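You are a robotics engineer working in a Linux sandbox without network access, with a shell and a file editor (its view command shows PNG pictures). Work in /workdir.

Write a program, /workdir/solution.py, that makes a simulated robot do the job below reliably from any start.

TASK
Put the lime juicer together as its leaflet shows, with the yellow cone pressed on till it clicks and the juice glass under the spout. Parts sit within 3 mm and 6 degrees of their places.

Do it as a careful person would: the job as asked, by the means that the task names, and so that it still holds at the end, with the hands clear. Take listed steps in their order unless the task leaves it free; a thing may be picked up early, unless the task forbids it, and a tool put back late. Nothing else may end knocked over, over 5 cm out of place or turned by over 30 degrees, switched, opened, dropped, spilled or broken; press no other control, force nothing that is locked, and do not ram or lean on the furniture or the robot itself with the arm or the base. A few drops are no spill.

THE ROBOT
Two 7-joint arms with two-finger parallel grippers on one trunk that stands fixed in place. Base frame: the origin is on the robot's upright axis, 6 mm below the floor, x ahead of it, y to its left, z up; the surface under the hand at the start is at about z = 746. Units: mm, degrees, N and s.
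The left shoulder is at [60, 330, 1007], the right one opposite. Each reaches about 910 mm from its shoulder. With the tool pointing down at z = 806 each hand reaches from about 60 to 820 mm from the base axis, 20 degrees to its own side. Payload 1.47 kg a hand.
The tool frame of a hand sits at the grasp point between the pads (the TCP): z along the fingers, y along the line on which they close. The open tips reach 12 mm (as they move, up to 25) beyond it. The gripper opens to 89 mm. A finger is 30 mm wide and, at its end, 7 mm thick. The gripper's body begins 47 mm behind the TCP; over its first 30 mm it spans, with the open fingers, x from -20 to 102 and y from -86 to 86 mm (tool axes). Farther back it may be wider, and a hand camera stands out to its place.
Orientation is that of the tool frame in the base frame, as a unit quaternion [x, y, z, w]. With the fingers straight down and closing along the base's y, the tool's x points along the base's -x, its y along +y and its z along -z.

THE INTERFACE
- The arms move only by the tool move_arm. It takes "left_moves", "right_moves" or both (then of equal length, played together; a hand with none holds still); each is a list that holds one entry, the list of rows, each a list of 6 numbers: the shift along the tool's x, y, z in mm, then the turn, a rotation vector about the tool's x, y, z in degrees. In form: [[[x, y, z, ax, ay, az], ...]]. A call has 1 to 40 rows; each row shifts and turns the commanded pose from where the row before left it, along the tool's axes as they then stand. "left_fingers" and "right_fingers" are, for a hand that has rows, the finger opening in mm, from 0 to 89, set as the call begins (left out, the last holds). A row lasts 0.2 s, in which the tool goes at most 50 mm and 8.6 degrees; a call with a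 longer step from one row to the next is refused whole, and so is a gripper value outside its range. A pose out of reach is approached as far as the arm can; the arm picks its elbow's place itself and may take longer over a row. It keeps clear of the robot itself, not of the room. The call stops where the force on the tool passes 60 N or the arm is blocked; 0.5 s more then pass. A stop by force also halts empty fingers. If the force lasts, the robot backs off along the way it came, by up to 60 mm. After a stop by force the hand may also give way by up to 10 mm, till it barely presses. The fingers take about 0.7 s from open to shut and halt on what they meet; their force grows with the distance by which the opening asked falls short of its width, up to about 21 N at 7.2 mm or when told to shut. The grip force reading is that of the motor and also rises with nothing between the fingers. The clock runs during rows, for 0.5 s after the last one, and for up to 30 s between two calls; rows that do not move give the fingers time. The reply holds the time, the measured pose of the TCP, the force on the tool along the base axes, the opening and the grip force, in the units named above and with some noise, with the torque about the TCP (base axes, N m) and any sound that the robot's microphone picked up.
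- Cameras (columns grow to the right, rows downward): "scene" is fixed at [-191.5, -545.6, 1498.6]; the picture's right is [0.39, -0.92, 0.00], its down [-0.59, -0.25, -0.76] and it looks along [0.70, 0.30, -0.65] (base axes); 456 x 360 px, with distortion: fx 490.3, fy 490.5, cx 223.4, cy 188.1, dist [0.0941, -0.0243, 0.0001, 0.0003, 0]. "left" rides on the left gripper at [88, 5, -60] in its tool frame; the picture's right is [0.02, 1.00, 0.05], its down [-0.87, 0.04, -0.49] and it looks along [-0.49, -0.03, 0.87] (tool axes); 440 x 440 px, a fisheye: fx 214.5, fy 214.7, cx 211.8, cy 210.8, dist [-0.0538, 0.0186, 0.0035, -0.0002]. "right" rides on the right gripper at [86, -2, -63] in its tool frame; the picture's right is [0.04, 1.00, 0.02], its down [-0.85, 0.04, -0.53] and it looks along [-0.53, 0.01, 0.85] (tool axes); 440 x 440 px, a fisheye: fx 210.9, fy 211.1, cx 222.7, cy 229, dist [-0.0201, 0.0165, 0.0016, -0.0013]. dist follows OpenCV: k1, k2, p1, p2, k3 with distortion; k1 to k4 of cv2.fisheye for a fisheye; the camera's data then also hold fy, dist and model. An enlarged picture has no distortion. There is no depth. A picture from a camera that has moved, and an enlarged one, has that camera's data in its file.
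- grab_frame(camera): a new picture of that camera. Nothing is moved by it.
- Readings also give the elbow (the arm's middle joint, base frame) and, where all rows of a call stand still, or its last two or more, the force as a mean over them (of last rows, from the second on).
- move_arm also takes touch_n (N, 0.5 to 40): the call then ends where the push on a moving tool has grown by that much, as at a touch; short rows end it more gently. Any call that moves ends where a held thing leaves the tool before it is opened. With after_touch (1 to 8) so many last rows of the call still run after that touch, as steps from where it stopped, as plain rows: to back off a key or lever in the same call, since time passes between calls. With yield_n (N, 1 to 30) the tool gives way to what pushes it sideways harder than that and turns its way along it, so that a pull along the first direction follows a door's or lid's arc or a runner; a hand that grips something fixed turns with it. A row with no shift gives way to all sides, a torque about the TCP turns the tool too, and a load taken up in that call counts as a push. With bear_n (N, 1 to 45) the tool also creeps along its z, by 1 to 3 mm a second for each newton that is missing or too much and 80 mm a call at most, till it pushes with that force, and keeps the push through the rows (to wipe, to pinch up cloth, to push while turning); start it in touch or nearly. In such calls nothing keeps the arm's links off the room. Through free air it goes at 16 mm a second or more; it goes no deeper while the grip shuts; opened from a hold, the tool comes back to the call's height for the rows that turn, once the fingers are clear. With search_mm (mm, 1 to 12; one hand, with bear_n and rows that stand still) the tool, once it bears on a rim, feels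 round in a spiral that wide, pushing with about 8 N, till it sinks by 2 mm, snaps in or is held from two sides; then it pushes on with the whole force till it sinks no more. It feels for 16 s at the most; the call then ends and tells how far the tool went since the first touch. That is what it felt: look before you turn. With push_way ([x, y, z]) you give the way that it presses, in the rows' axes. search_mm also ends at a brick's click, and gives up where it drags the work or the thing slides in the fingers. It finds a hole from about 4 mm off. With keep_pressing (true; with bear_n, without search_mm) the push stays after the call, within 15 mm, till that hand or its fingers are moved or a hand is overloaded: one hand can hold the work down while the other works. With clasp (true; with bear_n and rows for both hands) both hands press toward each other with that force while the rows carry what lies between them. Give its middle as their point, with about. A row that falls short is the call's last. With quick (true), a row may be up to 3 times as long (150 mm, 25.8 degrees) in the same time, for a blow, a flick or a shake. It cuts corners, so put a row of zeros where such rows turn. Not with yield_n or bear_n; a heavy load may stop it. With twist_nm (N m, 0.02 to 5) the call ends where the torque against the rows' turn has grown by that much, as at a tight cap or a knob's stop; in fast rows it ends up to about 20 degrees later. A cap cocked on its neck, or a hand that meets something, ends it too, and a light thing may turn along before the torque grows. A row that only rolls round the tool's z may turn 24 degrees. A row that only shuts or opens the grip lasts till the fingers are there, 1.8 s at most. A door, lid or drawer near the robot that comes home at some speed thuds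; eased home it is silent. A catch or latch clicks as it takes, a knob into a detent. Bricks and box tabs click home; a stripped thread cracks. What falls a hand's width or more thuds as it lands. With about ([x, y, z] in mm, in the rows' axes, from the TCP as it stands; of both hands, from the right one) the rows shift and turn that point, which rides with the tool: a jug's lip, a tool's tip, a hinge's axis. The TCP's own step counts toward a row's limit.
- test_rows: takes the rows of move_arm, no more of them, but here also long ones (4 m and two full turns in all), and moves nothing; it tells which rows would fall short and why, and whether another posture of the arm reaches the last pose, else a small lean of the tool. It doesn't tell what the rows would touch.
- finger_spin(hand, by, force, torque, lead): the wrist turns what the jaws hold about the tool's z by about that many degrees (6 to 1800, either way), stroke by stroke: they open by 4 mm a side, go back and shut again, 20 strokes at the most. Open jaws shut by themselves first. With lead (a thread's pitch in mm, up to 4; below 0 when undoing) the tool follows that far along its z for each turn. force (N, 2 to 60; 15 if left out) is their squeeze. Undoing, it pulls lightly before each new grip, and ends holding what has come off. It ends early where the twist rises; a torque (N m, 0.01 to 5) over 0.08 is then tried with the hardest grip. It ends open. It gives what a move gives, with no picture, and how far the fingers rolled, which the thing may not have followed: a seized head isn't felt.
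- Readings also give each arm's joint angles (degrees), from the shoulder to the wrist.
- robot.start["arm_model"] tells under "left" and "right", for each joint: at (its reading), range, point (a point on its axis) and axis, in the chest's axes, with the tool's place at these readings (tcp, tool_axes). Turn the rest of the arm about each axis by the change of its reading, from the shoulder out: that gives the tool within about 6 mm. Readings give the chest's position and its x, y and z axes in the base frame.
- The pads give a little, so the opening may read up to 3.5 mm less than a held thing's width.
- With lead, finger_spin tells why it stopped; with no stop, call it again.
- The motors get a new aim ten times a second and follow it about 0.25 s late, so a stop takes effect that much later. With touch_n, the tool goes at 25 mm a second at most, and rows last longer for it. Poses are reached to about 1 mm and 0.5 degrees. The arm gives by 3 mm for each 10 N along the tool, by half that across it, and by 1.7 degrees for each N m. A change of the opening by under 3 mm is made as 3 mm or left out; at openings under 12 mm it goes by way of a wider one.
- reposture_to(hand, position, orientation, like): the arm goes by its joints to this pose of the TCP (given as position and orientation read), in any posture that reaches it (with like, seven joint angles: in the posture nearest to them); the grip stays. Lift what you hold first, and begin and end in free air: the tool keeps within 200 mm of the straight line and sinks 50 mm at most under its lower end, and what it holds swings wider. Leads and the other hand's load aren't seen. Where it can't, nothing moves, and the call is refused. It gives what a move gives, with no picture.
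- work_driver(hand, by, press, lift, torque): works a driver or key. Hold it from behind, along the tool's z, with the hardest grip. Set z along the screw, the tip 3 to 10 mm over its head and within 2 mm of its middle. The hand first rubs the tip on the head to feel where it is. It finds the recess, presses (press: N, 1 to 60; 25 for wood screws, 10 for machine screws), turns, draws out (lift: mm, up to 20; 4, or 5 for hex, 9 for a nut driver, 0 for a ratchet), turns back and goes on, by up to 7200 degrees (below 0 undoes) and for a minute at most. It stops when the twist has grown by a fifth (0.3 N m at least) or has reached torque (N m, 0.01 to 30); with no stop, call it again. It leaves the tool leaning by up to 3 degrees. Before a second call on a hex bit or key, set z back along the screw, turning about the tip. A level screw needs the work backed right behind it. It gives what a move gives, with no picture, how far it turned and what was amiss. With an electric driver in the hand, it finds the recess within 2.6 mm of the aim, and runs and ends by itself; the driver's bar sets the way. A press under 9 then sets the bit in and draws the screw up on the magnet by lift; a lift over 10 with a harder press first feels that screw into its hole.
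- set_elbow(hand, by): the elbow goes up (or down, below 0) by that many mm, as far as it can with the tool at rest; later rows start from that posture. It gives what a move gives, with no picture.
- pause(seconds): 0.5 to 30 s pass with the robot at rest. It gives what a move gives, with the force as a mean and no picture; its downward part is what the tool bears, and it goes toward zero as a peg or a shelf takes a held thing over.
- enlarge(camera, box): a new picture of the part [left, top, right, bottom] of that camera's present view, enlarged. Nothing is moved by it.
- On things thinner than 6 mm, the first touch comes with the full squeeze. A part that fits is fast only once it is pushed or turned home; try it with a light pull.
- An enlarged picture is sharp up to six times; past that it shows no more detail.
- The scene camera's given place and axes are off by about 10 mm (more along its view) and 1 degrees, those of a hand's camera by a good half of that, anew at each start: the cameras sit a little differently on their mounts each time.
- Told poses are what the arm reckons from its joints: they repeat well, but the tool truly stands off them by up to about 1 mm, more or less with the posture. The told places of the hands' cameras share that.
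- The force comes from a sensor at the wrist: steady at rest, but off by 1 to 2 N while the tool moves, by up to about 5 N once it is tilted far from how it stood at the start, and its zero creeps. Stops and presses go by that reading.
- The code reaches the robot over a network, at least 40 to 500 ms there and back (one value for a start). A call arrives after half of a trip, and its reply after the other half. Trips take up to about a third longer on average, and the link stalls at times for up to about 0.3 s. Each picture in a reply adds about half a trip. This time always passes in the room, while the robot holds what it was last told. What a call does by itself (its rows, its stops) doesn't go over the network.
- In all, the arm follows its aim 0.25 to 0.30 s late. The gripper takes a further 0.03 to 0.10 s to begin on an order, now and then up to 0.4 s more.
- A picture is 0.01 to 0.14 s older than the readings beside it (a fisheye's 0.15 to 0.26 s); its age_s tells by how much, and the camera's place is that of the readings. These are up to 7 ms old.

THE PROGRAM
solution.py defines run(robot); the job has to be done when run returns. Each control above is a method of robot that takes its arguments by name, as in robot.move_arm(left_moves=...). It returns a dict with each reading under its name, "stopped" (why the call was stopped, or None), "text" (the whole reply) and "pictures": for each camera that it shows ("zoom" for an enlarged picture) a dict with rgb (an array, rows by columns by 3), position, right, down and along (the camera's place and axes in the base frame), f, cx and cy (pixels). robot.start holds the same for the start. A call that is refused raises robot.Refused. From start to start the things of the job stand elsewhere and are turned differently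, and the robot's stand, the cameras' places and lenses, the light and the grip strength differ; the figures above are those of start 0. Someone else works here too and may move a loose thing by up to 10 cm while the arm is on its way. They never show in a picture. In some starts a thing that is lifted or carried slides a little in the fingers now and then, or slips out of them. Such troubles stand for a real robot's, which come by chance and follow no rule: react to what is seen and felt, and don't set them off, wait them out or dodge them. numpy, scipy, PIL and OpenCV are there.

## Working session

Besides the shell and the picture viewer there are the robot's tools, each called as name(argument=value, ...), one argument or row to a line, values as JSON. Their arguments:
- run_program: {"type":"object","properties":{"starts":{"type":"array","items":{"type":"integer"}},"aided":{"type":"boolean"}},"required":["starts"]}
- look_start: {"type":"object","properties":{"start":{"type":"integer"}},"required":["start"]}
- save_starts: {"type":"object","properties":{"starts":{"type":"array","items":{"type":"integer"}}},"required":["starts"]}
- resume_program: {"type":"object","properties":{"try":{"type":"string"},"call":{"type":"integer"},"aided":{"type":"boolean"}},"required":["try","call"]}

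Start 0 reads:
time_s: 0.0
left_position: [390.2, -23.3, 1147.9]
left_orientation: [0.001, 1.0, 0.001, -0.001]
left_contact_force: [0.0, 0.0, 0.0]
left_ft_torque: [0.0, 0.0, 0.0]
left_opening: 88.8
left_gripper_force: 0.0
left_joint angles: [42.4, 3.7, 4.8, 82.7, -0.3, 93.7, -132.9]
left_elbow: [110.0, 279.1, 1296.0]
right_position: [429.7, -482.7, 1094.6]
right_orientation: [-0.001, 1.0, -0.001, 0.0]
right_contact_force: [0.0, 0.0, 0.0]
right_ft_torque: [0.0, 0.0, 0.0]
right_opening: 88.8
right_gripper_force: 0.1
right_joint angles: [-81.7, -24.4, 46.9, 110.9, 17.5, 86.5, 141.3]
right_elbow: [84.8, -237.0, 1289.1]
chest position: [-0.1, -0.1, 1007.1]
chest axes: [[1.0, -0.0003, 0.0], [0.0003, 1.0, 0.0], [0.0, 0.0, 1.0]]
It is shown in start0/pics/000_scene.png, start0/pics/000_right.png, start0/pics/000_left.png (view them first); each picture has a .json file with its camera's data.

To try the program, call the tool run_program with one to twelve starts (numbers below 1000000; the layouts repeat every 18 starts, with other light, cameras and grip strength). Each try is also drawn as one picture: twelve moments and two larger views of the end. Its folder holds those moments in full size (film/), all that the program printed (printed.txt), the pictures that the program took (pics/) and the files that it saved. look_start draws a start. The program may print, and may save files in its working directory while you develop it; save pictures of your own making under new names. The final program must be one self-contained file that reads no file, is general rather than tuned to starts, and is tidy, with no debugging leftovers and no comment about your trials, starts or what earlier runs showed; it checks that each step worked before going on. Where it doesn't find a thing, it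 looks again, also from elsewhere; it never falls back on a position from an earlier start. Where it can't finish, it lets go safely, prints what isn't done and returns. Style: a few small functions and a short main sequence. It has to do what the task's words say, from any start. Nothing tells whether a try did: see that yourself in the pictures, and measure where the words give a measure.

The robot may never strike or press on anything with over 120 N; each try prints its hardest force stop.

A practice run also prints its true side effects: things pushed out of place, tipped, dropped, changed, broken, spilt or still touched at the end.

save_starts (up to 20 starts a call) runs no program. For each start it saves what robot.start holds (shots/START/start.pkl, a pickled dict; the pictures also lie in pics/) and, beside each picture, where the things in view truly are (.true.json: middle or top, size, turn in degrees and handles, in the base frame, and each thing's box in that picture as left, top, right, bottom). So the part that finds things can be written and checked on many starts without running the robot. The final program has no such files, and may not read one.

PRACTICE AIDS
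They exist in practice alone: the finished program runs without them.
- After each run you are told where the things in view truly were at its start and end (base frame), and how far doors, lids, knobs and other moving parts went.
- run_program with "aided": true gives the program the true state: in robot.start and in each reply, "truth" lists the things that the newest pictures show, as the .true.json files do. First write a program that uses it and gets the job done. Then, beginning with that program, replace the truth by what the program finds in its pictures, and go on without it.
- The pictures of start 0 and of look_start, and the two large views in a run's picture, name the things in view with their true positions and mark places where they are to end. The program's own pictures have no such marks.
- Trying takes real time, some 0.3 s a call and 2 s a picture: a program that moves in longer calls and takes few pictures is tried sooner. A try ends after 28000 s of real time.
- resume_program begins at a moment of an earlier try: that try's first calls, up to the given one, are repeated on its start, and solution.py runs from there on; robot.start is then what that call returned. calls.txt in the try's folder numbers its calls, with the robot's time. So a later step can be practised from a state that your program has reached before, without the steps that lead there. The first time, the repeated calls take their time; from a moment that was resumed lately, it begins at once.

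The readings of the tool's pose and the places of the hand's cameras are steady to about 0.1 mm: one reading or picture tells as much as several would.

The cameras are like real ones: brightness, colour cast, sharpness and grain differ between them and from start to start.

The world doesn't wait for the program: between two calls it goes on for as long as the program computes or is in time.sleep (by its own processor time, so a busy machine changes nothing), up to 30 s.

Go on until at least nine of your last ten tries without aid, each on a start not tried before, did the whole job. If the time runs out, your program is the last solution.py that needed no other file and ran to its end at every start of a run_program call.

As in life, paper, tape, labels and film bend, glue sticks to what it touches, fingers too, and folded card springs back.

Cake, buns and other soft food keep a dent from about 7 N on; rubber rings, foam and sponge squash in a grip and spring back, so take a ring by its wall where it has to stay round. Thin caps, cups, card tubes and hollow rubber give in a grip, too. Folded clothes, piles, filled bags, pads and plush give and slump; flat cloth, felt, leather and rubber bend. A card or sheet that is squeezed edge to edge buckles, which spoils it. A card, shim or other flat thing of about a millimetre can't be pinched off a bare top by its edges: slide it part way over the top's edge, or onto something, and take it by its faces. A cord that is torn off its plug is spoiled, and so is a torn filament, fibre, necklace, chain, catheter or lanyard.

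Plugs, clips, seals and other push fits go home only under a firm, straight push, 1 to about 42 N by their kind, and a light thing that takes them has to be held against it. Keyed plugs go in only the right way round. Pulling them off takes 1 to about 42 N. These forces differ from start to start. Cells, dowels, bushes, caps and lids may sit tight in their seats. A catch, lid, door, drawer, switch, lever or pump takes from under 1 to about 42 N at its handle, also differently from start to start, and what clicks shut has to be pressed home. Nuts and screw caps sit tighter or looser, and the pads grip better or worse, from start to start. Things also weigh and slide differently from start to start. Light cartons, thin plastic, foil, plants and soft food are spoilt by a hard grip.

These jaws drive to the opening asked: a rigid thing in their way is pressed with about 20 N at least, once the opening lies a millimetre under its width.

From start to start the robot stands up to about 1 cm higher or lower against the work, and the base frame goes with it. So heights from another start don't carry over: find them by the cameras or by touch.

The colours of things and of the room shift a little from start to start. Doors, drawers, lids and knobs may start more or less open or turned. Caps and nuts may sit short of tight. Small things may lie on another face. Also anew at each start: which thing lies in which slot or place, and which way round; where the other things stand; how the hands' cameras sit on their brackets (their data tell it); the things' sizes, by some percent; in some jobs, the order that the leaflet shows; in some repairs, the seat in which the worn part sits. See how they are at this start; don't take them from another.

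```bash
cd /workdir; ls -laR . | head -50; cat start0/pics/*.json; nproc; free -g; python3 -c "import cv2, scipy, numpy; print(cv2.__version__, scipy.__version__, numpy.__version__)"
```

```text
.:
total 16
drwxr-xr-x  4 agent agent 4096 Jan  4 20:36 .
drwxr-xr-x 22 root  root  4096 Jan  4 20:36 ..
drwxr-xr-x  2 agent agent 4096 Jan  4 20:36 pics
drwxr-xr-x  3 agent agent 4096 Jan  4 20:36 start0

./pics:
total 8
drwxr-xr-x 2 agent agent 4096 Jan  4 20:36 .
drwxr-xr-x 4 agent agent 4096 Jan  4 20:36 ..

./start0:
total 12
drwxr-xr-x 3 agent agent 4096 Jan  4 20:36 .
drwxr-xr-x 4 agent agent 4096 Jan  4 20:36 ..
drwxr-xr-x 2 agent agent 4096 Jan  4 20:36 pics

./start0/pics:
total 788
drwxr-xr-x 2 agent agent   4096 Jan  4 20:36 .
drwxr-xr-x 3 agent agent   4096 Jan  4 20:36 ..
-rw-r--r-- 1 agent agent    274 Jan  1  1970 000_left.json
-rw-r--r-- 1 agent agent 271347 Jan  1  1970 000_left.png
-rw-r--r-- 1 agent agent    273 Jan  1  1970 000_right.json
-rw-r--r-- 1 agent agent 246695 Jan  1  1970 000_right.png
-rw-r--r-- 1 agent agent    275 Jan  1  1970 000_scene.json
-rw-r--r-- 1 agent agent 260063 Jan  1  1970 000_scene.png
{"position": [302.2, -17.7, 1208.9], "right": [-0.023, 0.9986, -0.0479], "down": [0.8724, 0.0435, 0.4868], "along": [0.4883, -0.0305, -0.8721], "f": 214.5, "cx": 211.8, "cy": 210.8, "fy": 214.7, "dist": [-0.0538, 0.0186, 0.0035, -0.0002], "model": "fisheye", "age_s": 0.231}{"position": [343.5, -485.2, 1157.8], "right": [-0.0402, 0.999, -0.0194], "down": [0.8489, 0.0443, 0.5267], "along": [0.527, 0.0047, -0.8498], "f": 210.9, "cx": 222.7, "cy": 229.0, "fy": 211.1, "dist": [-0.0201, 0.0165, 0.0016, -0.0013], "model": "fisheye", "age_s": 0.191}{"position": [-191.5, -545.6, 1498.6], "right": [0.3946, -0.9189, 0.0], "down": [-0.5936, -0.2549, -0.7633], "along":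 [0.7014, 0.3012, -0.646], "f": 490.3, "cx": 223.4, "cy": 188.1, "fy": 490.5, "dist": [0.0941, -0.0243, 0.0001, 0.0003, 0], "model": "radial", "age_s": 0.037}2
               total        used        free      shared  buff/cache   available
Mem:               3           0           3           0           0           3
Swap:              0           0           0
4.12.0 1.16.1 2.3.5
```

View /workdir/start0/pics/000_scene.png

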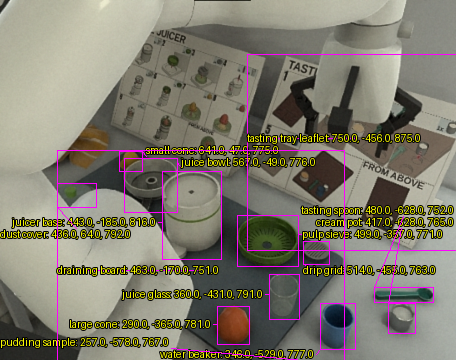

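View /workdir/start0/pics/000_right.png

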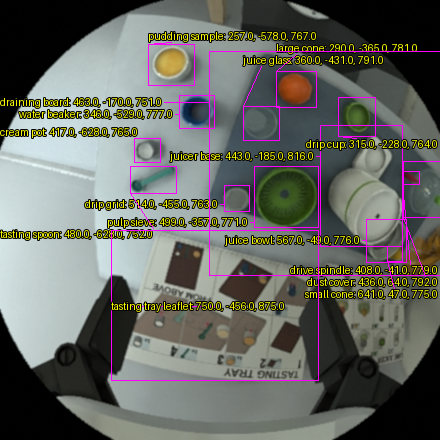

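View /workdir/start0/pics/000_left.png

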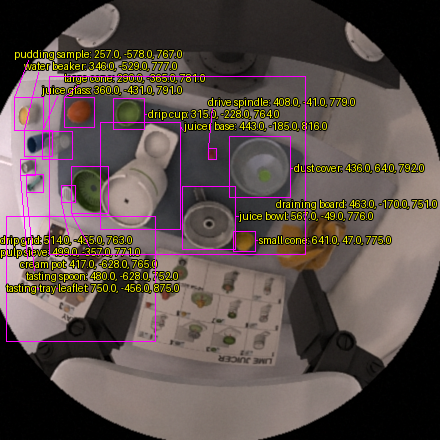

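save_starts(
  starts=[0,1,2,3,4,5,6,7,8,9,10,11,12,13,14,15,16,17],
)

```text
shots/0: start.pkl, pics/000_scene.true.json, pics/000_right.true.json, pics/000_left.true.json
shots/1: start.pkl, pics/000_scene.true.json, pics/000_right.true.json, pics/000_left.true.json
shots/2: start.pkl, pics/000_scene.true.json, pics/000_right.true.json, pics/000_left.true.json
shots/3: start.pkl, pics/000_scene.true.json, pics/000_right.true.json, pics/000_left.true.json
shots/4: start.pkl, pics/000_scene.true.json, pics/000_right.true.json, pics/000_left.true.json
shots/5: start.pkl, pics/000_scene.true.json, pics/000_right.true.json, pics/000_left.true.json
shots/6: start.pkl, pics/000_scene.true.json, pics/000_right.true.json, pics/000_left.true.json
shots/7: start.pkl, pics/000_scene.true.json, pics/000_right.true.json, pics/000_left.true.json
shots/8: start.pkl, pics/000_scene.true.json, pics/000_right.true.json, pics/000_left.true.json
shots/9: start.pkl, pics/000_scene.true.json, pics/000_right.true.json, pics/000_left.true.json
shots/10: start.pkl, pics/000_scene.true.json, pics/000_right.true.json, pics/000_left.true.json
shots/11: start.pkl, pics/000_scene.true.json, pics/000_right.true.json, pics/000_left.true.json
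shots/12: start.pkl, pics/000_scene.true.json, pics/000_right.true.json, pics/000_left.true.json
shots/13: start.pkl, pics/000_scene.true.json, pics/000_right.true.json, pics/000_left.true.json
shots/14: start.pkl, pics/000_scene.true.json, pics/000_right.true.json, pics/000_left.true.json
shots/15: start.pkl, pics/000_scene.true.json, pics/000_right.true.json, pics/000_left.true.json
shots/16: start.pkl, pics/000_scene.true.json, pics/000_right.true.json, pics/000_left.true.json
shots/17: start.pkl, pics/000_scene.true.json, pics/000_right.true.json, pics/000_left.true.json
```

```bash
cd /workdir; ls -R shots | head -40; cat shots/0/pics/*left*.true.json
```

```text
shots:
0
1
10
11
12
13
14
15
16
17
2
3
4
5
6
7
8
9

shots/0:
pics
start.pkl

shots/0/pics:
000_left.json
000_left.png
000_left.true.json
000_right.json
000_right.png
000_right.true.json
000_scene.json
000_scene.png
000_scene.true.json

shots/1:
pics
start.pkl

shots/1/pics:
{"time_s": 0.0, "things": [{"name": "juicer base", "centre": [443.0, -185.0, 816.0], "size": [115.0, 193.0, 120.0], "yaw": -114.0, "tilt": 0, "foot_top_z": [756.0, 876.0], "box": [100, 122, 180, 229]}, {"name": "drip cup", "centre": [315.0, -228.0, 764.0], "size": [59.0, 59.0, 16.0], "yaw": -173.0, "tilt": 0, "foot_top_z": [756.0, 772.0], "box": [113, 98, 144, 129]}, {"name": "drip grid", "centre": [514.0, -455.0, 763.0], "size": [51.0, 51.0, 14.0], "yaw": 159.0, "tilt": 0, "foot_top_z": [756.0, 770.0], "box": [61, 185, 75, 202]}, {"name": "juice glass", "centre": [360.0, -431.0, 791.0], "size": [51.0, 51.0, 69.0], "yaw": 39.0, "tilt": 0, "foot_top_z": [756.0, 825.0], "box": [42, 131, 72, 159]}, {"name": "drive spindle", "centre": [408.0, -41.0, 779.0], "size": [16.0, 16.0, 60.0], "yaw": -15.0, "tilt": 0, "foot_top_z": [749.0, 809.0],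 "box": [208, 148, 216, 159]}, {"name": "juice bowl", "centre": [567.0, -49.0, 776.0], "size": [122.0, 154.0, 39.0], "yaw": -72.0, "tilt": 0, "foot_top_z": [756.0, 796.0], "box": [182, 186, 235, 249]}, {"name": "pulp sieve", "centre": [499.0, -357.0, 771.0], "size": [122.0, 122.0, 30.0], "yaw": 85.0, "tilt": 0, "foot_top_z": [756.0, 786.0], "box": [71, 166, 108, 213]}, {"name": "large cone", "centre": [290.0, -365.0, 781.0], "size": [57.0, 57.0, 49.0], "yaw": 35.0, "tilt": 0, "foot_top_z": [756.0, 805.0], "box": [64, 97, 94, 127]}, {"name": "dust cover", "centre": [436.0, 64.0, 792.0], "size": [131.0, 131.0, 71.0], "yaw": 47.0, "tilt": 0, "foot_top_z": [756.0, 827.0], "box": [229, 136, 290, 197]}, {"name": "small cone", "centre": [641.0, 47.0, 775.0], "size": [57.0, 57.0, 39.0], "yaw": 26.0, "tilt": 0, "foot_top_z": [756.0, 795.0], "box": [233, 231, 255, 251]}, {"name": "water beaker", "centre": [346.0, -529.0, 777.0], "size": [52.0, 52.0, 62.0], "yaw": -135.0, "tilt": 0, "foot_top_z": [746.0, 808.0], "box": [24, 130, 52, 156]}, {"name": "cream pot", "centre": [417.0, -628.0, 765.0], "size": [36.0, 36.0, 37.0], "yaw": -128.0, "tilt": 0, "foot_top_z": [746.0, 783.0], "box": [20, 159, 35, 175]}, {"name": "tasting spoon", "centre": [480.0, -628.0, 752.0], "size": [29.0, 103.0, 12.0], "yaw": -157.0, "tilt": 0, "foot_top_z": [746.0, 759.0], "box": [26, 174, 43, 192]}, {"name": "pudding sample", "centre": [257.0, -578.0, 767.0], "size": [60.0, 60.0, 41.0], "yaw": -105.0, "tilt": 0, "foot_top_z": [746.0, 787.0], "box": [14, 97, 43, 130]}, {"name": "tasting tray leaflet", "centre": [750.0, -456.0, 875.0], "size": [409.0, 188.0, 258.0], "yaw": -105.0, "tilt": 0, "foot_top_z": [746.0, 1005.0], "box": [6, 216, 155, 341]}, {"name": "draining board", "centre": [463.0, -170.0, 751.0],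 "size": [622.0, 316.0, 10.0], "yaw": -106.0, "tilt": 0, "foot_top_z": [746.0, 756.0], "box": [49, 76, 305, 254]}]}
```

```bash
cd /workdir; mkdir -p dev; cat > dev/summ.py <<'E'
import json,glob,sys
for s in range(18):
    T={}
    for f in glob.glob(f'shots/{s}/pics/*.true.json'):
        for t in json.load(open(f))['things']: T[t['name']]=t
    print('== start',s)
    for n,t in T.items():
        ex={k:v for k,v in t.items() if k not in('name','centre','size','yaw','tilt','foot_top_z','box')}
        print(f"  {n:22s}",t['centre'],t['size'],t['yaw'],t['tilt'],t['foot_top_z'],ex or '')
E
python3 dev/summ.py | head -130
python3 -c "
import pickle
d=pickle.load(open('shots/0/start.pkl','rb'))
for k,v in d.items():
    if k!='pictures': print(k,v)
print({k:(v if k!='rgb' else v.shape) for k,v in d['pictures']['left'].items()})
"
```

```text
== start 0
  juicer base            [443.0, -185.0, 816.0] [115.0, 193.0, 120.0] -114.0 0 [756.0, 876.0] 
  drip cup               [315.0, -228.0, 764.0] [59.0, 59.0, 16.0] -173.0 0 [756.0, 772.0] 
  drip grid              [514.0, -455.0, 763.0] [51.0, 51.0, 14.0] 159.0 0 [756.0, 770.0] 
  juice glass            [360.0, -431.0, 791.0] [51.0, 51.0, 69.0] 39.0 0 [756.0, 825.0] 
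  drive spindle          [408.0, -41.0, 779.0] [16.0, 16.0, 60.0] -15.0 0 [749.0, 809.0] 
  juice bowl             [567.0, -49.0, 776.0] [122.0, 154.0, 39.0] -72.0 0 [756.0, 796.0] 
  pulp sieve             [499.0, -357.0, 771.0] [122.0, 122.0, 30.0] 85.0 0 [756.0, 786.0] 
  large cone             [290.0, -365.0, 781.0] [57.0, 57.0, 49.0] 35.0 0 [756.0, 805.0] 
  dust cover             [436.0, 64.0, 792.0] [131.0, 131.0, 71.0] 47.0 0 [756.0, 827.0] 
  small cone             [641.0, 47.0, 775.0] [57.0, 57.0, 39.0] 26.0 0 [756.0, 795.0] 
  water beaker           [346.0, -529.0, 777.0] [52.0, 52.0, 62.0] -135.0 0 [746.0, 808.0] 
  cream pot              [417.0, -628.0, 765.0] [36.0, 36.0, 37.0] -128.0 0 [746.0, 783.0] 
  tasting spoon          [480.0, -628.0, 752.0] [29.0, 103.0, 12.0] -157.0 0 [746.0, 759.0] 
  pudding sample         [257.0, -578.0, 767.0] [60.0, 60.0, 41.0] -105.0 0 [746.0, 787.0] 
  tasting tray leaflet   [750.0, -456.0, 875.0] [409.0, 188.0, 258.0] -105.0 0 [746.0, 1005.0] 
  draining board         [463.0, -170.0, 751.0] [622.0, 316.0, 10.0] -106.0 0 [746.0, 756.0] 
== start 1
  juicer base            [588.0, 15.0, 817.0] [113.0, 189.0, 118.0] -98.0 0 [758.0, 877.0] 
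  drip cup               [471.0, -147.0, 766.0] [58.0, 58.0, 16.0] -88.0 0 [758.0, 774.0] 
  drip grid              [709.0, -248.0, 765.0] [50.0, 50.0, 14.0] -90.0 0 [758.0, 772.0] 
  juice glass            [584.0, -264.0, 792.0] [50.0, 50.0, 68.0] 139.0 0 [758.0, 826.0] 
  drive spindle          [489.0, 86.0, 781.0] [16.0, 16.0, 59.0] 95.0 0 [752.0, 811.0] 
  juice bowl             [641.0, 151.0, 778.0] [120.0, 151.0, 39.0] -38.0 0 [758.0, 797.0] 
  pulp sieve             [681.0, -139.0, 773.0] [120.0, 120.0, 29.0] -20.0 0 [758.0, 787.0] 
  large cone             [663.0, 262.0, 783.0] [56.0, 56.0, 49.0] 143.0 0 [758.0, 807.0] 
  dust cover             [492.0, 197.0, 793.0] [129.0, 129.0, 70.0] 149.0 0 [758.0, 828.0] 
  small cone             [496.0, -223.0, 777.0] [56.0, 56.0, 38.0] 68.0 0 [758.0, 796.0] 
  pudding sample         [510.0, -388.0, 768.0] [55.0, 55.0, 38.0] -92.0 0 [749.0, 787.0] 
  water beaker           [583.0, -411.0, 777.0] [48.0, 48.0, 57.0] -98.0 0 [749.0, 806.0] 
  draining board         [585.0, -13.0, 753.0] [611.0, 311.0, 10.0] -85.0 0 [749.0, 758.0] 
== start 2
  juicer base            [508.0, -41.0, 805.0] [111.0, 187.0, 117.0] -59.0 0 [746.0, 863.0] 
  drip cup               [430.0, -171.0, 754.0] [57.0, 57.0, 15.0] -80.0 0 [746.0, 762.0] 
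  drip grid              [669.0, -249.0, 753.0] [49.0, 49.0, 13.0] 90.0 0 [746.0, 760.0] 
  juice glass            [557.0, -290.0, 780.0] [50.0, 50.0, 67.0] 173.0 0 [746.0, 814.0] 
  drive spindle          [420.0, 59.0, 769.0] [15.0, 15.0, 59.0] 101.0 0 [740.0, 798.0] 
  juice bowl             [555.0, 138.0, 766.0] [119.0, 150.0, 38.0] -125.0 0 [746.0, 785.0] 
  pulp sieve             [617.0, -144.0, 761.0] [119.0, 119.0, 29.0] -73.0 0 [746.0, 775.0] 
  large cone             [463.0, -278.0, 770.0] [56.0, 56.0, 48.0] -99.0 0 [746.0, 794.0] 
  dust cover             [409.0, 182.0, 781.0] [128.0, 128.0, 69.0] -79.0 0 [746.0, 816.0] 
  small cone             [581.0, 267.0, 765.0] [56.0, 56.0, 37.0] -128.0 0 [746.0, 784.0] 
  water beaker           [474.0, -403.0, 767.0] [50.0, 50.0, 60.0] -77.0 0 [737.0, 797.0] 
  cream pot              [549.0, -398.0, 755.0] [35.0, 35.0, 36.0] -50.0 0 [737.0, 773.0] 
  draining board         [525.0, -28.0, 742.0] [605.0, 307.0, 10.0] -79.0 0 [737.0, 746.0] 
  pudding sample         [419.0, -501.0, 757.0] [58.0, 58.0, 40.0] -50.0 0 [737.0, 777.0] 
  tasting spoon          [680.0, -379.0, 743.0] [28.0, 101.0, 12.0] -96.0 0 [737.0, 749.0] 
== start 3
  juicer base            [548.0, -352.0, 811.0] [113.0, 190.0, 119.0] -138.0 0 [751.0, 870.0] 
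  drip cup               [388.0, -354.0, 759.0] [58.0, 58.0, 16.0] 24.0 0 [751.0, 767.0] 
  drip grid              [435.0, -611.0, 758.0] [50.0, 50.0, 14.0] 37.0 0 [751.0, 765.0] 
  juice glass            [380.0, -519.0, 785.0] [51.0, 51.0, 68.0] -123.0 0 [751.0, 819.0] 
  drive spindle          [550.0, -221.0, 774.0] [16.0, 16.0, 59.0] -128.0 0 [745.0, 804.0] 
  juice bowl             [702.0, -313.0, 771.0] [121.0, 152.0, 39.0] -82.0 0 [751.0, 790.0] 
  pulp sieve             [522.0, -504.0, 766.0] [121.0, 121.0, 29.0] -81.0 0 [751.0, 781.0] 
  large cone             [339.0, -444.0, 776.0] [56.0, 56.0, 49.0] -39.0 0 [751.0, 800.0] 
  dust cover             [627.0, -121.0, 786.0] [129.0, 129.0, 70.0] -97.0 0 [751.0, 821.0] 
  small cone             [801.0, -209.0, 770.0] [56.0, 56.0, 38.0] -164.0 0 [751.0, 789.0] 
  pudding sample         [235.0, -573.0, 761.0] [56.0, 56.0, 39.0] -119.0 0 [742.0, 780.0] 
== start 4
  juicer base            [510.0, -17.0, 818.0] [115.0, 193.0, 120.0] -71.0 0 [757.0, 878.0] 
  drip cup               [387.0, -134.0, 765.0] [59.0, 59.0, 16.0] -66.0 0 [757.0, 773.0] 
  drip grid              [634.0, -261.0, 764.0] [51.0, 51.0, 14.0] 118.0 0 [757.0, 771.0] 
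  juice glass            [531.0, -242.0, 792.0] [51.0, 51.0, 69.0] -137.0 0 [757.0, 827.0] 
  drive spindle          [425.0, 102.0, 781.0] [16.0, 16.0, 60.0] 89.0 0 [750.0, 811.0] 
  juice bowl             [576.0, 140.0, 777.0] [122.0, 154.0, 40.0] -59.0 0 [757.0, 797.0] 
  pulp sieve             [609.0, -166.0, 772.0] [122.0, 122.0, 30.0] -50.0 0 [757.0, 787.0] 
  large cone             [418.0, -210.0, 782.0] [57.0, 57.0, 49.0] -150.0 0 [757.0, 807.0] 
  dust cover             [429.0, 218.0, 793.0] [131.0, 131.0, 71.0] -16.0 0 [757.0, 828.0] 
  small cone             [618.0, 256.0, 777.0] [57.0, 57.0, 39.0] 32.0 0 [757.0, 796.0] 
  water beaker           [492.0, -371.0, 776.0] [48.0, 48.0, 57.0] -104.0 0 [747.0, 805.0] 
  pudding sample         [394.0, -423.0, 767.0] [55.0, 55.0, 38.0] -131.0 0 [747.0, 786.0] 
  cream pot              [575.0, -360.0, 765.0] [33.0, 33.0, 34.0] -47.0 0 [747.0, 782.0] 
  draining board         [517.0, -3.0, 752.0] [622.0, 316.0, 10.0] -88.0 0 [747.0, 757.0] 
  tasting spoon          [638.0, -424.0, 753.0] [27.0, 95.0, 11.0] -116.0 0 [747.0, 759.0] 
== start 5
  juicer base            [535.0, 35.0, 802.0] [116.0, 195.0, 122.0] -79.0 0 [741.0, 863.0] 
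  drip cup               [427.0, -78.0, 749.0] [59.0, 59.0, 16.0] 76.0 0 [741.0, 757.0] 
  drip grid              [686.0, -215.0, 748.0] [51.0, 51.0, 14.0] -1.0 0 [741.0, 755.0] 
  juice glass            [555.0, -189.0, 776.0] [52.0, 52.0, 70.0] 152.0 0 [741.0, 811.0] 
  drive spindle          [444.0, 159.0, 765.0] [16.0, 16.0, 61.0] 96.0 0 [734.0, 795.0] 
  juice bowl             [617.0, 187.0, 761.0] [124.0, 156.0, 40.0] 169.0 0 [741.0, 781.0] 
  pulp sieve             [651.0, -70.0, 756.0] [124.0, 124.0, 30.0] 104.0 0 [741.0, 771.0] 
  large cone             [464.0, -160.0, 766.0] [58.0, 58.0, 50.0] -27.0 0 [741.0, 791.0] 
  dust cover             [438.0, 271.0, 777.0] [133.0, 133.0, 72.0] -143.0 0 [741.0, 813.0] 
  small cone             [610.0, 353.0, 761.0] [58.0, 58.0, 39.0] 158.0 0 [741.0, 780.0] 
  water beaker           [541.0, -373.0, 762.0] [51.0, 51.0, 62.0] -81.0 0 [731.0, 793.0] 
  pudding sample         [453.0, -393.0, 752.0] [60.0, 60.0, 41.0] -39.0 0 [731.0, 772.0] 
  cream pot              [608.0, -307.0, 750.0] [36.0, 36.0, 37.0] -96.0 0 [731.0, 768.0] 
  draining board         [544.0, 59.0, 736.0] [629.0, 319.0, 10.0] -84.0 0 [731.0, 741.0] 
== start 6
  juicer base            [568.0, 25.0, 810.0] [110.0, 184.0, 115.0] -108.0 0 [752.0, 868.0] 
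  drip cup               [446.0, -73.0, 760.0] [56.0, 56.0, 15.0] 56.0 0 [752.0, 768.0] 
  drip grid              [623.0, -260.0, 759.0] [48.0, 48.0, 13.0] 146.0 0 [752.0, 766.0] 
  juice glass            [495.0, -202.0, 785.0] [49.0, 49.0, 66.0] 159.0 0 [752.0, 819.0] 
  drive spindle          [485.0, 147.0, 775.0] [15.0, 15.0, 58.0] 172.0 0 [746.0, 803.0] 
  juice bowl             [642.0, 155.0, 771.0] [117.0, 147.0, 38.0] -29.0 0 [752.0, 790.0] 
  pulp sieve             [589.0, -125.0, 767.0] [117.0, 117.0, 28.0] 5.0 0 [752.0, 781.0] 
  large cone             [422.0, -169.0, 776.0] [55.0, 55.0, 47.0] 35.0 0 [752.0, 800.0] 
  dust cover             [486.0, 257.0, 786.0] [126.0, 126.0, 68.0] -168.0 0 [752.0, 820.0] 
  small cone             [709.0, 267.0, 771.0] [55.0, 55.0, 37.0] -49.0 0 [752.0, 789.0] 
  pudding sample         [389.0, -415.0, 764.0] [60.0, 60.0, 42.0] -101.0 0 [743.0, 785.0] 
  draining board         [556.0, 33.0, 748.0] [595.0, 302.0, 9.0] -97.0 0 [743.0, 752.0] 
  tasting spoon          [626.0, -351.0, 749.0] [29.0, 104.0, 12.0] -131.0 0 [743.0, 755.0] 
  water beaker           [511.0, -455.0, 774.0] [52.0, 52.0, 62.0] -114.0 0 [743.0, 805.0] 
  cream pot              [598.0, -421.0, 762.0] [36.0, 36.0, 37.0] -55.0 0 [743.0, 780.0] 
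== start 7
  juicer base            [517.0, 57.0, 807.0] [116.0, 194.0, 122.0] -79.0 0 [747.0, 868.0] 
  drip cup               [409.0, -51.0, 755.0] [59.0, 59.0, 16.0] 164.0 0 [747.0, 763.0] 
  drip grid              [647.0, -165.0, 754.0] [51.0, 51.0, 14.0] -158.0 0 [747.0, 761.0] 
  juice glass            [551.0, -188.0, 782.0] [52.0, 52.0, 70.0] -178.0 0 [747.0, 816.0] 
  drive spindle          [395.0, 167.0, 770.0] [16.0, 16.0, 61.0] 102.0 0 [740.0, 800.0] 
  juice bowl             [536.0, 251.0, 767.0] [124.0, 155.0, 40.0] 66.0 0 [747.0, 786.0] 
  pulp sieve             [600.0, -62.0, 762.0] [124.0, 124.0, 30.0] -147.0 0 [747.0, 777.0] 
  large cone             [412.0, -148.0, 772.0] [58.0, 58.0, 50.0] 149.0 0 [747.0, 796.0] 
  dust cover             [374.0, 271.0, 783.0] [132.0, 132.0, 72.0] 159.0 0 [747.0, 818.0] 
  small cone             [559.0, 379.0, 766.0] [58.0, 58.0, 39.0] 47.0 0 [747.0, 785.0] 
  draining board         [505.0, 78.0, 742.0] [628.0, 319.0, 10.0] -78.0 0 [737.0, 747.0] 
  pudding sample         [441.0, -382.0, 756.0] [56.0, 56.0, 39.0] -33.0 0 [737.0, 775.0] 
  water beaker           [528.0, -352.0, 766.0] [48.0, 48.0, 58.0] -83.0 0 [737.0, 795.0] 
== start 8
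  juicer base            [620.0, -36.0, 798.0] [111.0, 187.0, 117.0] -65.0 0 [740.0, 857.0] 
  drip cup               [534.0, -173.0, 747.0] [57.0, 57.0, 15.0] -102.0 0 [740.0, 755.0] 
  drip grid              [778.0, -250.0, 746.0] [49.0, 49.0, 13.0] 14.0 0 [740.0, 753.0] 
  juice glass            [649.0, -250.0, 773.0] [50.0, 50.0, 67.0] -131.0 0 [740.0, 807.0] 
  drive spindle          [508.0, 70.0, 762.0] [15.0, 15.0, 59.0] -178.0 0 [733.0, 792.0] 
  juice bowl             [666.0, 124.0, 759.0] [119.0, 150.0, 38.0] -110.0 0 [740.0, 778.0] 
  pulp sieve             [718.0, -167.0, 754.0] [119.0, 119.0, 29.0] -102.0 0 [740.0, 768.0] 
  large cone             [533.0, -253.0, 764.0] [56.0, 56.0, 48.0] 157.0 0 [740.0, 788.0] 
  dust cover             [499.0, 172.0, 774.0] [128.0, 128.0, 69.0] 151.0 0 [740.0, 809.0] 
stopped None
text time_s: 0.0
left_position: [390.2, -23.3, 1147.9]
left_orientation: [0.001, 1.0, 0.001, -0.001]
left_contact_force: [0.0, 0.0, 0.0]
left_ft_torque: [0.0, 0.0, 0.0]
left_opening: 88.8
left_gripper_force: 0.0
left_joint angles: [42.4, 3.7, 4.8, 82.7, -0.3, 93.7, -132.9]
left_elbow: [110.0, 279.1, 1296.0]
right_position: [429.7, -482.7, 1094.6]
right_orientation: [-0.001, 1.0, -0.001, 0.0]
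right_contact_force: [0.0, 0.0, 0.0]
right_ft_torque: [0.0, 0.0, 0.0]
right_opening: 88.8
right_gripper_force: 0.1
right_joint angles: [-81.7, -24.4, 46.9, 110.9, 17.5, 86.5, 141.3]
right_elbow: [84.8, -237.0, 1289.1]
chest position: [-0.1, -0.1, 1007.1]
chest axes: [[1.0, -0.0003, 0.0], [0.0003, 1.0, 0.0], [0.0, 0.0, 1.0]]
time_s 0.0
left_position [390.2, -23.3, 1147.9]
left_orientation [0.001, 1.0, 0.001, -0.001]
left_contact_force [0.0, 0.0, 0.0]
left_ft_torque [0.0, 0.0, 0.0]
left_opening 88.8
left_gripper_force 0.0
left_joint angles [42.4, 3.7, 4.8, 82.7, -0.3, 93.7, -132.9]
left_elbow [110.0, 279.1, 1296.0]
right_position [429.7, -482.7, 1094.6]
right_orientation [-0.001, 1.0, -0.001, 0.0]
right_contact_force [0.0, 0.0, 0.0]
right_ft_torque [0.0, 0.0, 0.0]
right_opening 88.8
right_gripper_force 0.1
right_joint angles [-81.7, -24.4, 46.9, 110.9, 17.5, 86.5, 141.3]
right_elbow [84.8, -237.0, 1289.1]
chest position [-0.1, -0.1, 1007.1]
chest axes [[1.0, -0.0003, 0.0], [0.0003, 1.0, 0.0], [0.0, 0.0, 1.0]]
arm_model {'left': {'at': [42.42, 3.68, 4.76, 82.75, -0.32, 93.69, -132.89], 'range': [[-175.0, 175.0], [-116.0, 118.0], [-175.0, 175.0], [-3.0, 181.0], [-175.0, 175.0], [-95.0, 178.0], [-175.0, 175.0]], 'point': [[60.0, 330.0, 0.0], [60.0, 330.0, 0.0], [73.9, 317.3, 292.4], [109.5, 278.9, 289.0], [339.0, 32.1, 387.8], [339.0, 32.1, 387.8], [390.6, -23.5, 290.6]], 'axis': [[0.0, 0.0, -1.0], [0.6746, 0.7382, 0.0], [-0.0474, 0.0433, -0.9979], [0.7334, 0.6798, -0.0053], [-0.6787, 0.7317, -0.0625], [0.7331, 0.6801, 0.0003], [0.0011, -0.0015, 1.0]], 'slides': [False, False, False, False, False, False, False], 'tcp': [390.4, -23.3, 140.9], 'tool_axes': [[-1.0, 0.0007, 0.0011], [0.0007, 1.0, 0.0015], [-0.0011, 0.0015, -1.0]]}, 'right': {'at': [-81.75, -24.4, 46.95, 110.87, 17.52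, 86.48, 141.35], 'range': [[-175.0, 175.0], [-116.0, 118.0], [-175.0, 175.0], [-3.0, 181.0], [-175.0, 175.0], [-95.0, 178.0], [-175.0, 175.0]], 'point': [[60.0, -330.0, 0.0], [60.0, -330.0, 0.0], [42.6, -210.2, 266.8], [85.3, -237.0, 281.6], [370.6, -434.7, 334.5], [370.6, -434.7, 334.5], [430.0, -482.2, 237.6]], 'axis': [[0.0, 0.0, 1.0], [0.9896, 0.1435, 0.0], [-0.0593, 0.4089, 0.9106], [0.5801, 0.7565, -0.3019], [0.7802, -0.6225, -0.0608], [0.6236, 0.7817, -0.0015], [-0.0005, -0.0015, -1.0]], 'slides': [False, False, False, False, False, False, False], 'tcp': [429.9, -482.4, 87.8], 'tool_axes': [[-1.0, -0.0013, 0.0005], [-0.0013, 1.0, -0.0015], [-0.0005, -0.0015, -1.0]]}}
{'position': array([ 302.2,  -17.7, 1208.9]), 'right': array([-0.023 ,  0.9986, -0.0479]), 'down': array([0.8724, 0.0435, 0.4868]), 'along': array([ 0.4883, -0.0305, -0.8721]), 'f': 214.5, 'cx': 211.8, 'cy': 210.8, 'fy': 214.7, 'dist': array([-0.0538,  0.0186,  0.0035, -0.0002]), 'model': 'fisheye', 'age_s': 0.231, 'rgb': (440, 440, 3)}Traceback (most recent call last):
  File "/workdir/dev/summ.py", line 9, in <module>
    print(f"  {n:22s}",t['centre'],t['size'],t['yaw'],t['tilt'],t['foot_top_z'],ex or '')
                                   ~^^^^^^^^
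KeyError: 'size'
```

```bash
cd /workdir; cat > dev/mont.py <<'E'
import sys,cv2,numpy as np
def mont(files,out,cols,scale=1.0):
    ims=[cv2.imread(f) if isinstance(f,str) else f for f in files]
    h=max(i.shape[0] for i in ims); w=max(i.shape[1] for i in ims)
    rows=(len(ims)+cols-1)//cols
    M=np.zeros((rows*h,cols*w,3),np.uint8)
    for k,i in enumerate(ims):
        M[k//cols*h:k//cols*h+i.shape[0],k%cols*w:k%cols*w+i.shape[1]]=i
    if scale!=1: M=cv2.resize(M,None,fx=scale,fy=scale,interpolation=cv2.INTER_CUBIC if scale>1 else cv2.INTER_AREA)
    cv2.imwrite(out,M)
if __name__=='__main__':
    mont(sys.argv[4:],sys.argv[1],int(sys.argv[2]),float(sys.argv[3]))
E
python3 dev/mont.py pics/m_scene.png 4 1 $(for s in 0 1 2 3 4 5 6 7 8 9 10 11; do echo shots/$s/pics/000_scene.png; done)
```

```text
(no output)
```

View /workdir/pics/m_scene.png

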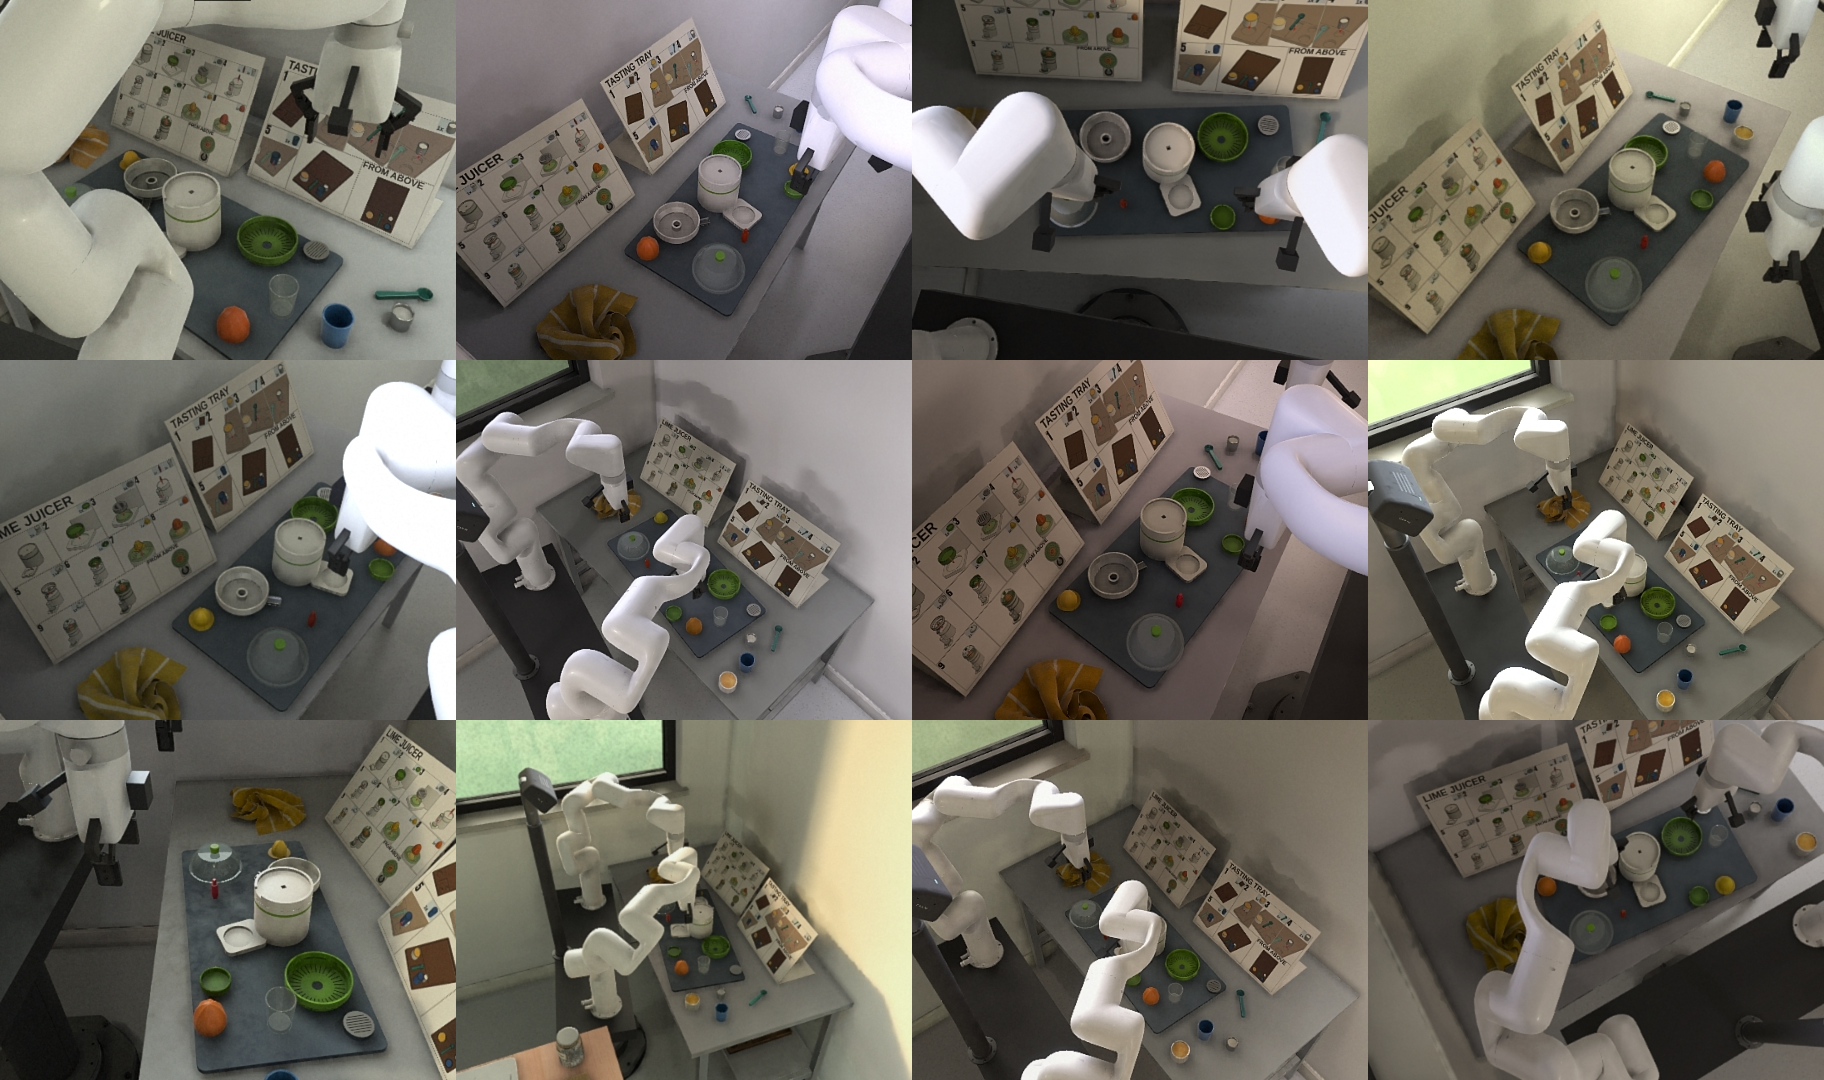

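```bash
cd /workdir; cat > dev/summ.py <<'E'
import json,glob,sys,pickle,numpy as np
def truth(s):
    T={}
    for f in glob.glob(f'/workdir/shots/{s}/pics/*.true.json'):
        for t in json.load(open(f))['things']: T[t['name']]=t
    return T
if __name__=='__main__':
  names=['juicer base','drip cup','drip grid','juice glass','drive spindle','juice bowl','pulp sieve','large cone','small cone','dust cover']
  for s in range(18):
    T=truth(s); d=pickle.load(open(f'shots/{s}/start.pkl','rb'))
    b=T['draining board']; a=np.radians(b['yaw']+90); R=np.array([[np.cos(a),np.sin(a)],[-np.sin(a),np.cos(a)]]); sc=b['size'][0]/622
    print(s,'board',b['centre'],b['yaw'],round(sc,3),'L',d['left_position'],'R',d['right_position'], [n for n,t in T.items() if 'size' not in t])
    print('    ',' '.join(f"{n.split()[-1] if 'cone' not in n else n[:5]}{tuple(int(x) for x in R@(np.array(T[n]['centre'][:2])-b['centre'][:2])/sc)}" for n in names if n in T and 'centre' in T[n]), 'byaw',T['juicer base']['yaw'],'bowl',T['juice bowl']['yaw'], max(t.get('tilt',0) for t in T.values()))
E
python3 dev/summ.py
python3 dev/mont.py pics/m_hand.png 4 1 $(for s in 1 2 3 4 5 6; do echo shots/$s/pics/000_left.png shots/$s/pics/000_right.png; done)
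```

```text
0 board [463.0, -170.0, 751.0] -106.0 1.0 L [390.2, -23.3, 1147.9] R [429.7, -482.7, 1094.6] []
     base(-15, -19) cup(-126, -96) grid(127, -259) glass(-27, -279) spindle(-88, 108) bowl(66, 144) sieve(86, -169) large(-112, -235) small(111, 257) cover(-90, 217) byaw -114.0 bowl -72.0 0
1 board [585.0, -13.0, 753.0] -85.0 0.982 L [373.9, 118.2, 1128.7] R [406.1, -221.9, 1082.2] []
     base(5, 28) cup(-127, -125) grid(104, -249) glass(-23, -254) spindle(-88, 108) bowl(71, 161) sieve(86, -136) large(103, 271) small(-108, -205) cover(-75, 221) byaw -98.0 bowl -38.0 0
2 board [525.0, -28.0, 742.0] -79.0 0.973 L [371.5, 124.1, 1106.4] R [408.1, -218.1, 1043.3] []
     base(-19, -9) cup(-123, -125) grid(101, -251) glass(-19, -270) spindle(-88, 108) bowl(62, 161) sieve(70, -135) large(-111, -240) small(114, 286) cover(-75, 234) byaw -59.0 bowl -125.0 0Traceback (most recent call last):
  File "/workdir/dev/summ.py", line 11, in <module>
    b=T['draining board']; a=np.radians(b['yaw']+90); R=np.array([[np.cos(a),np.sin(a)],[-np.sin(a),np.cos(a)]]); sc=b['size'][0]/622
      ~^^^^^^^^^^^^^^^^^^
KeyError: 'draining board'
```

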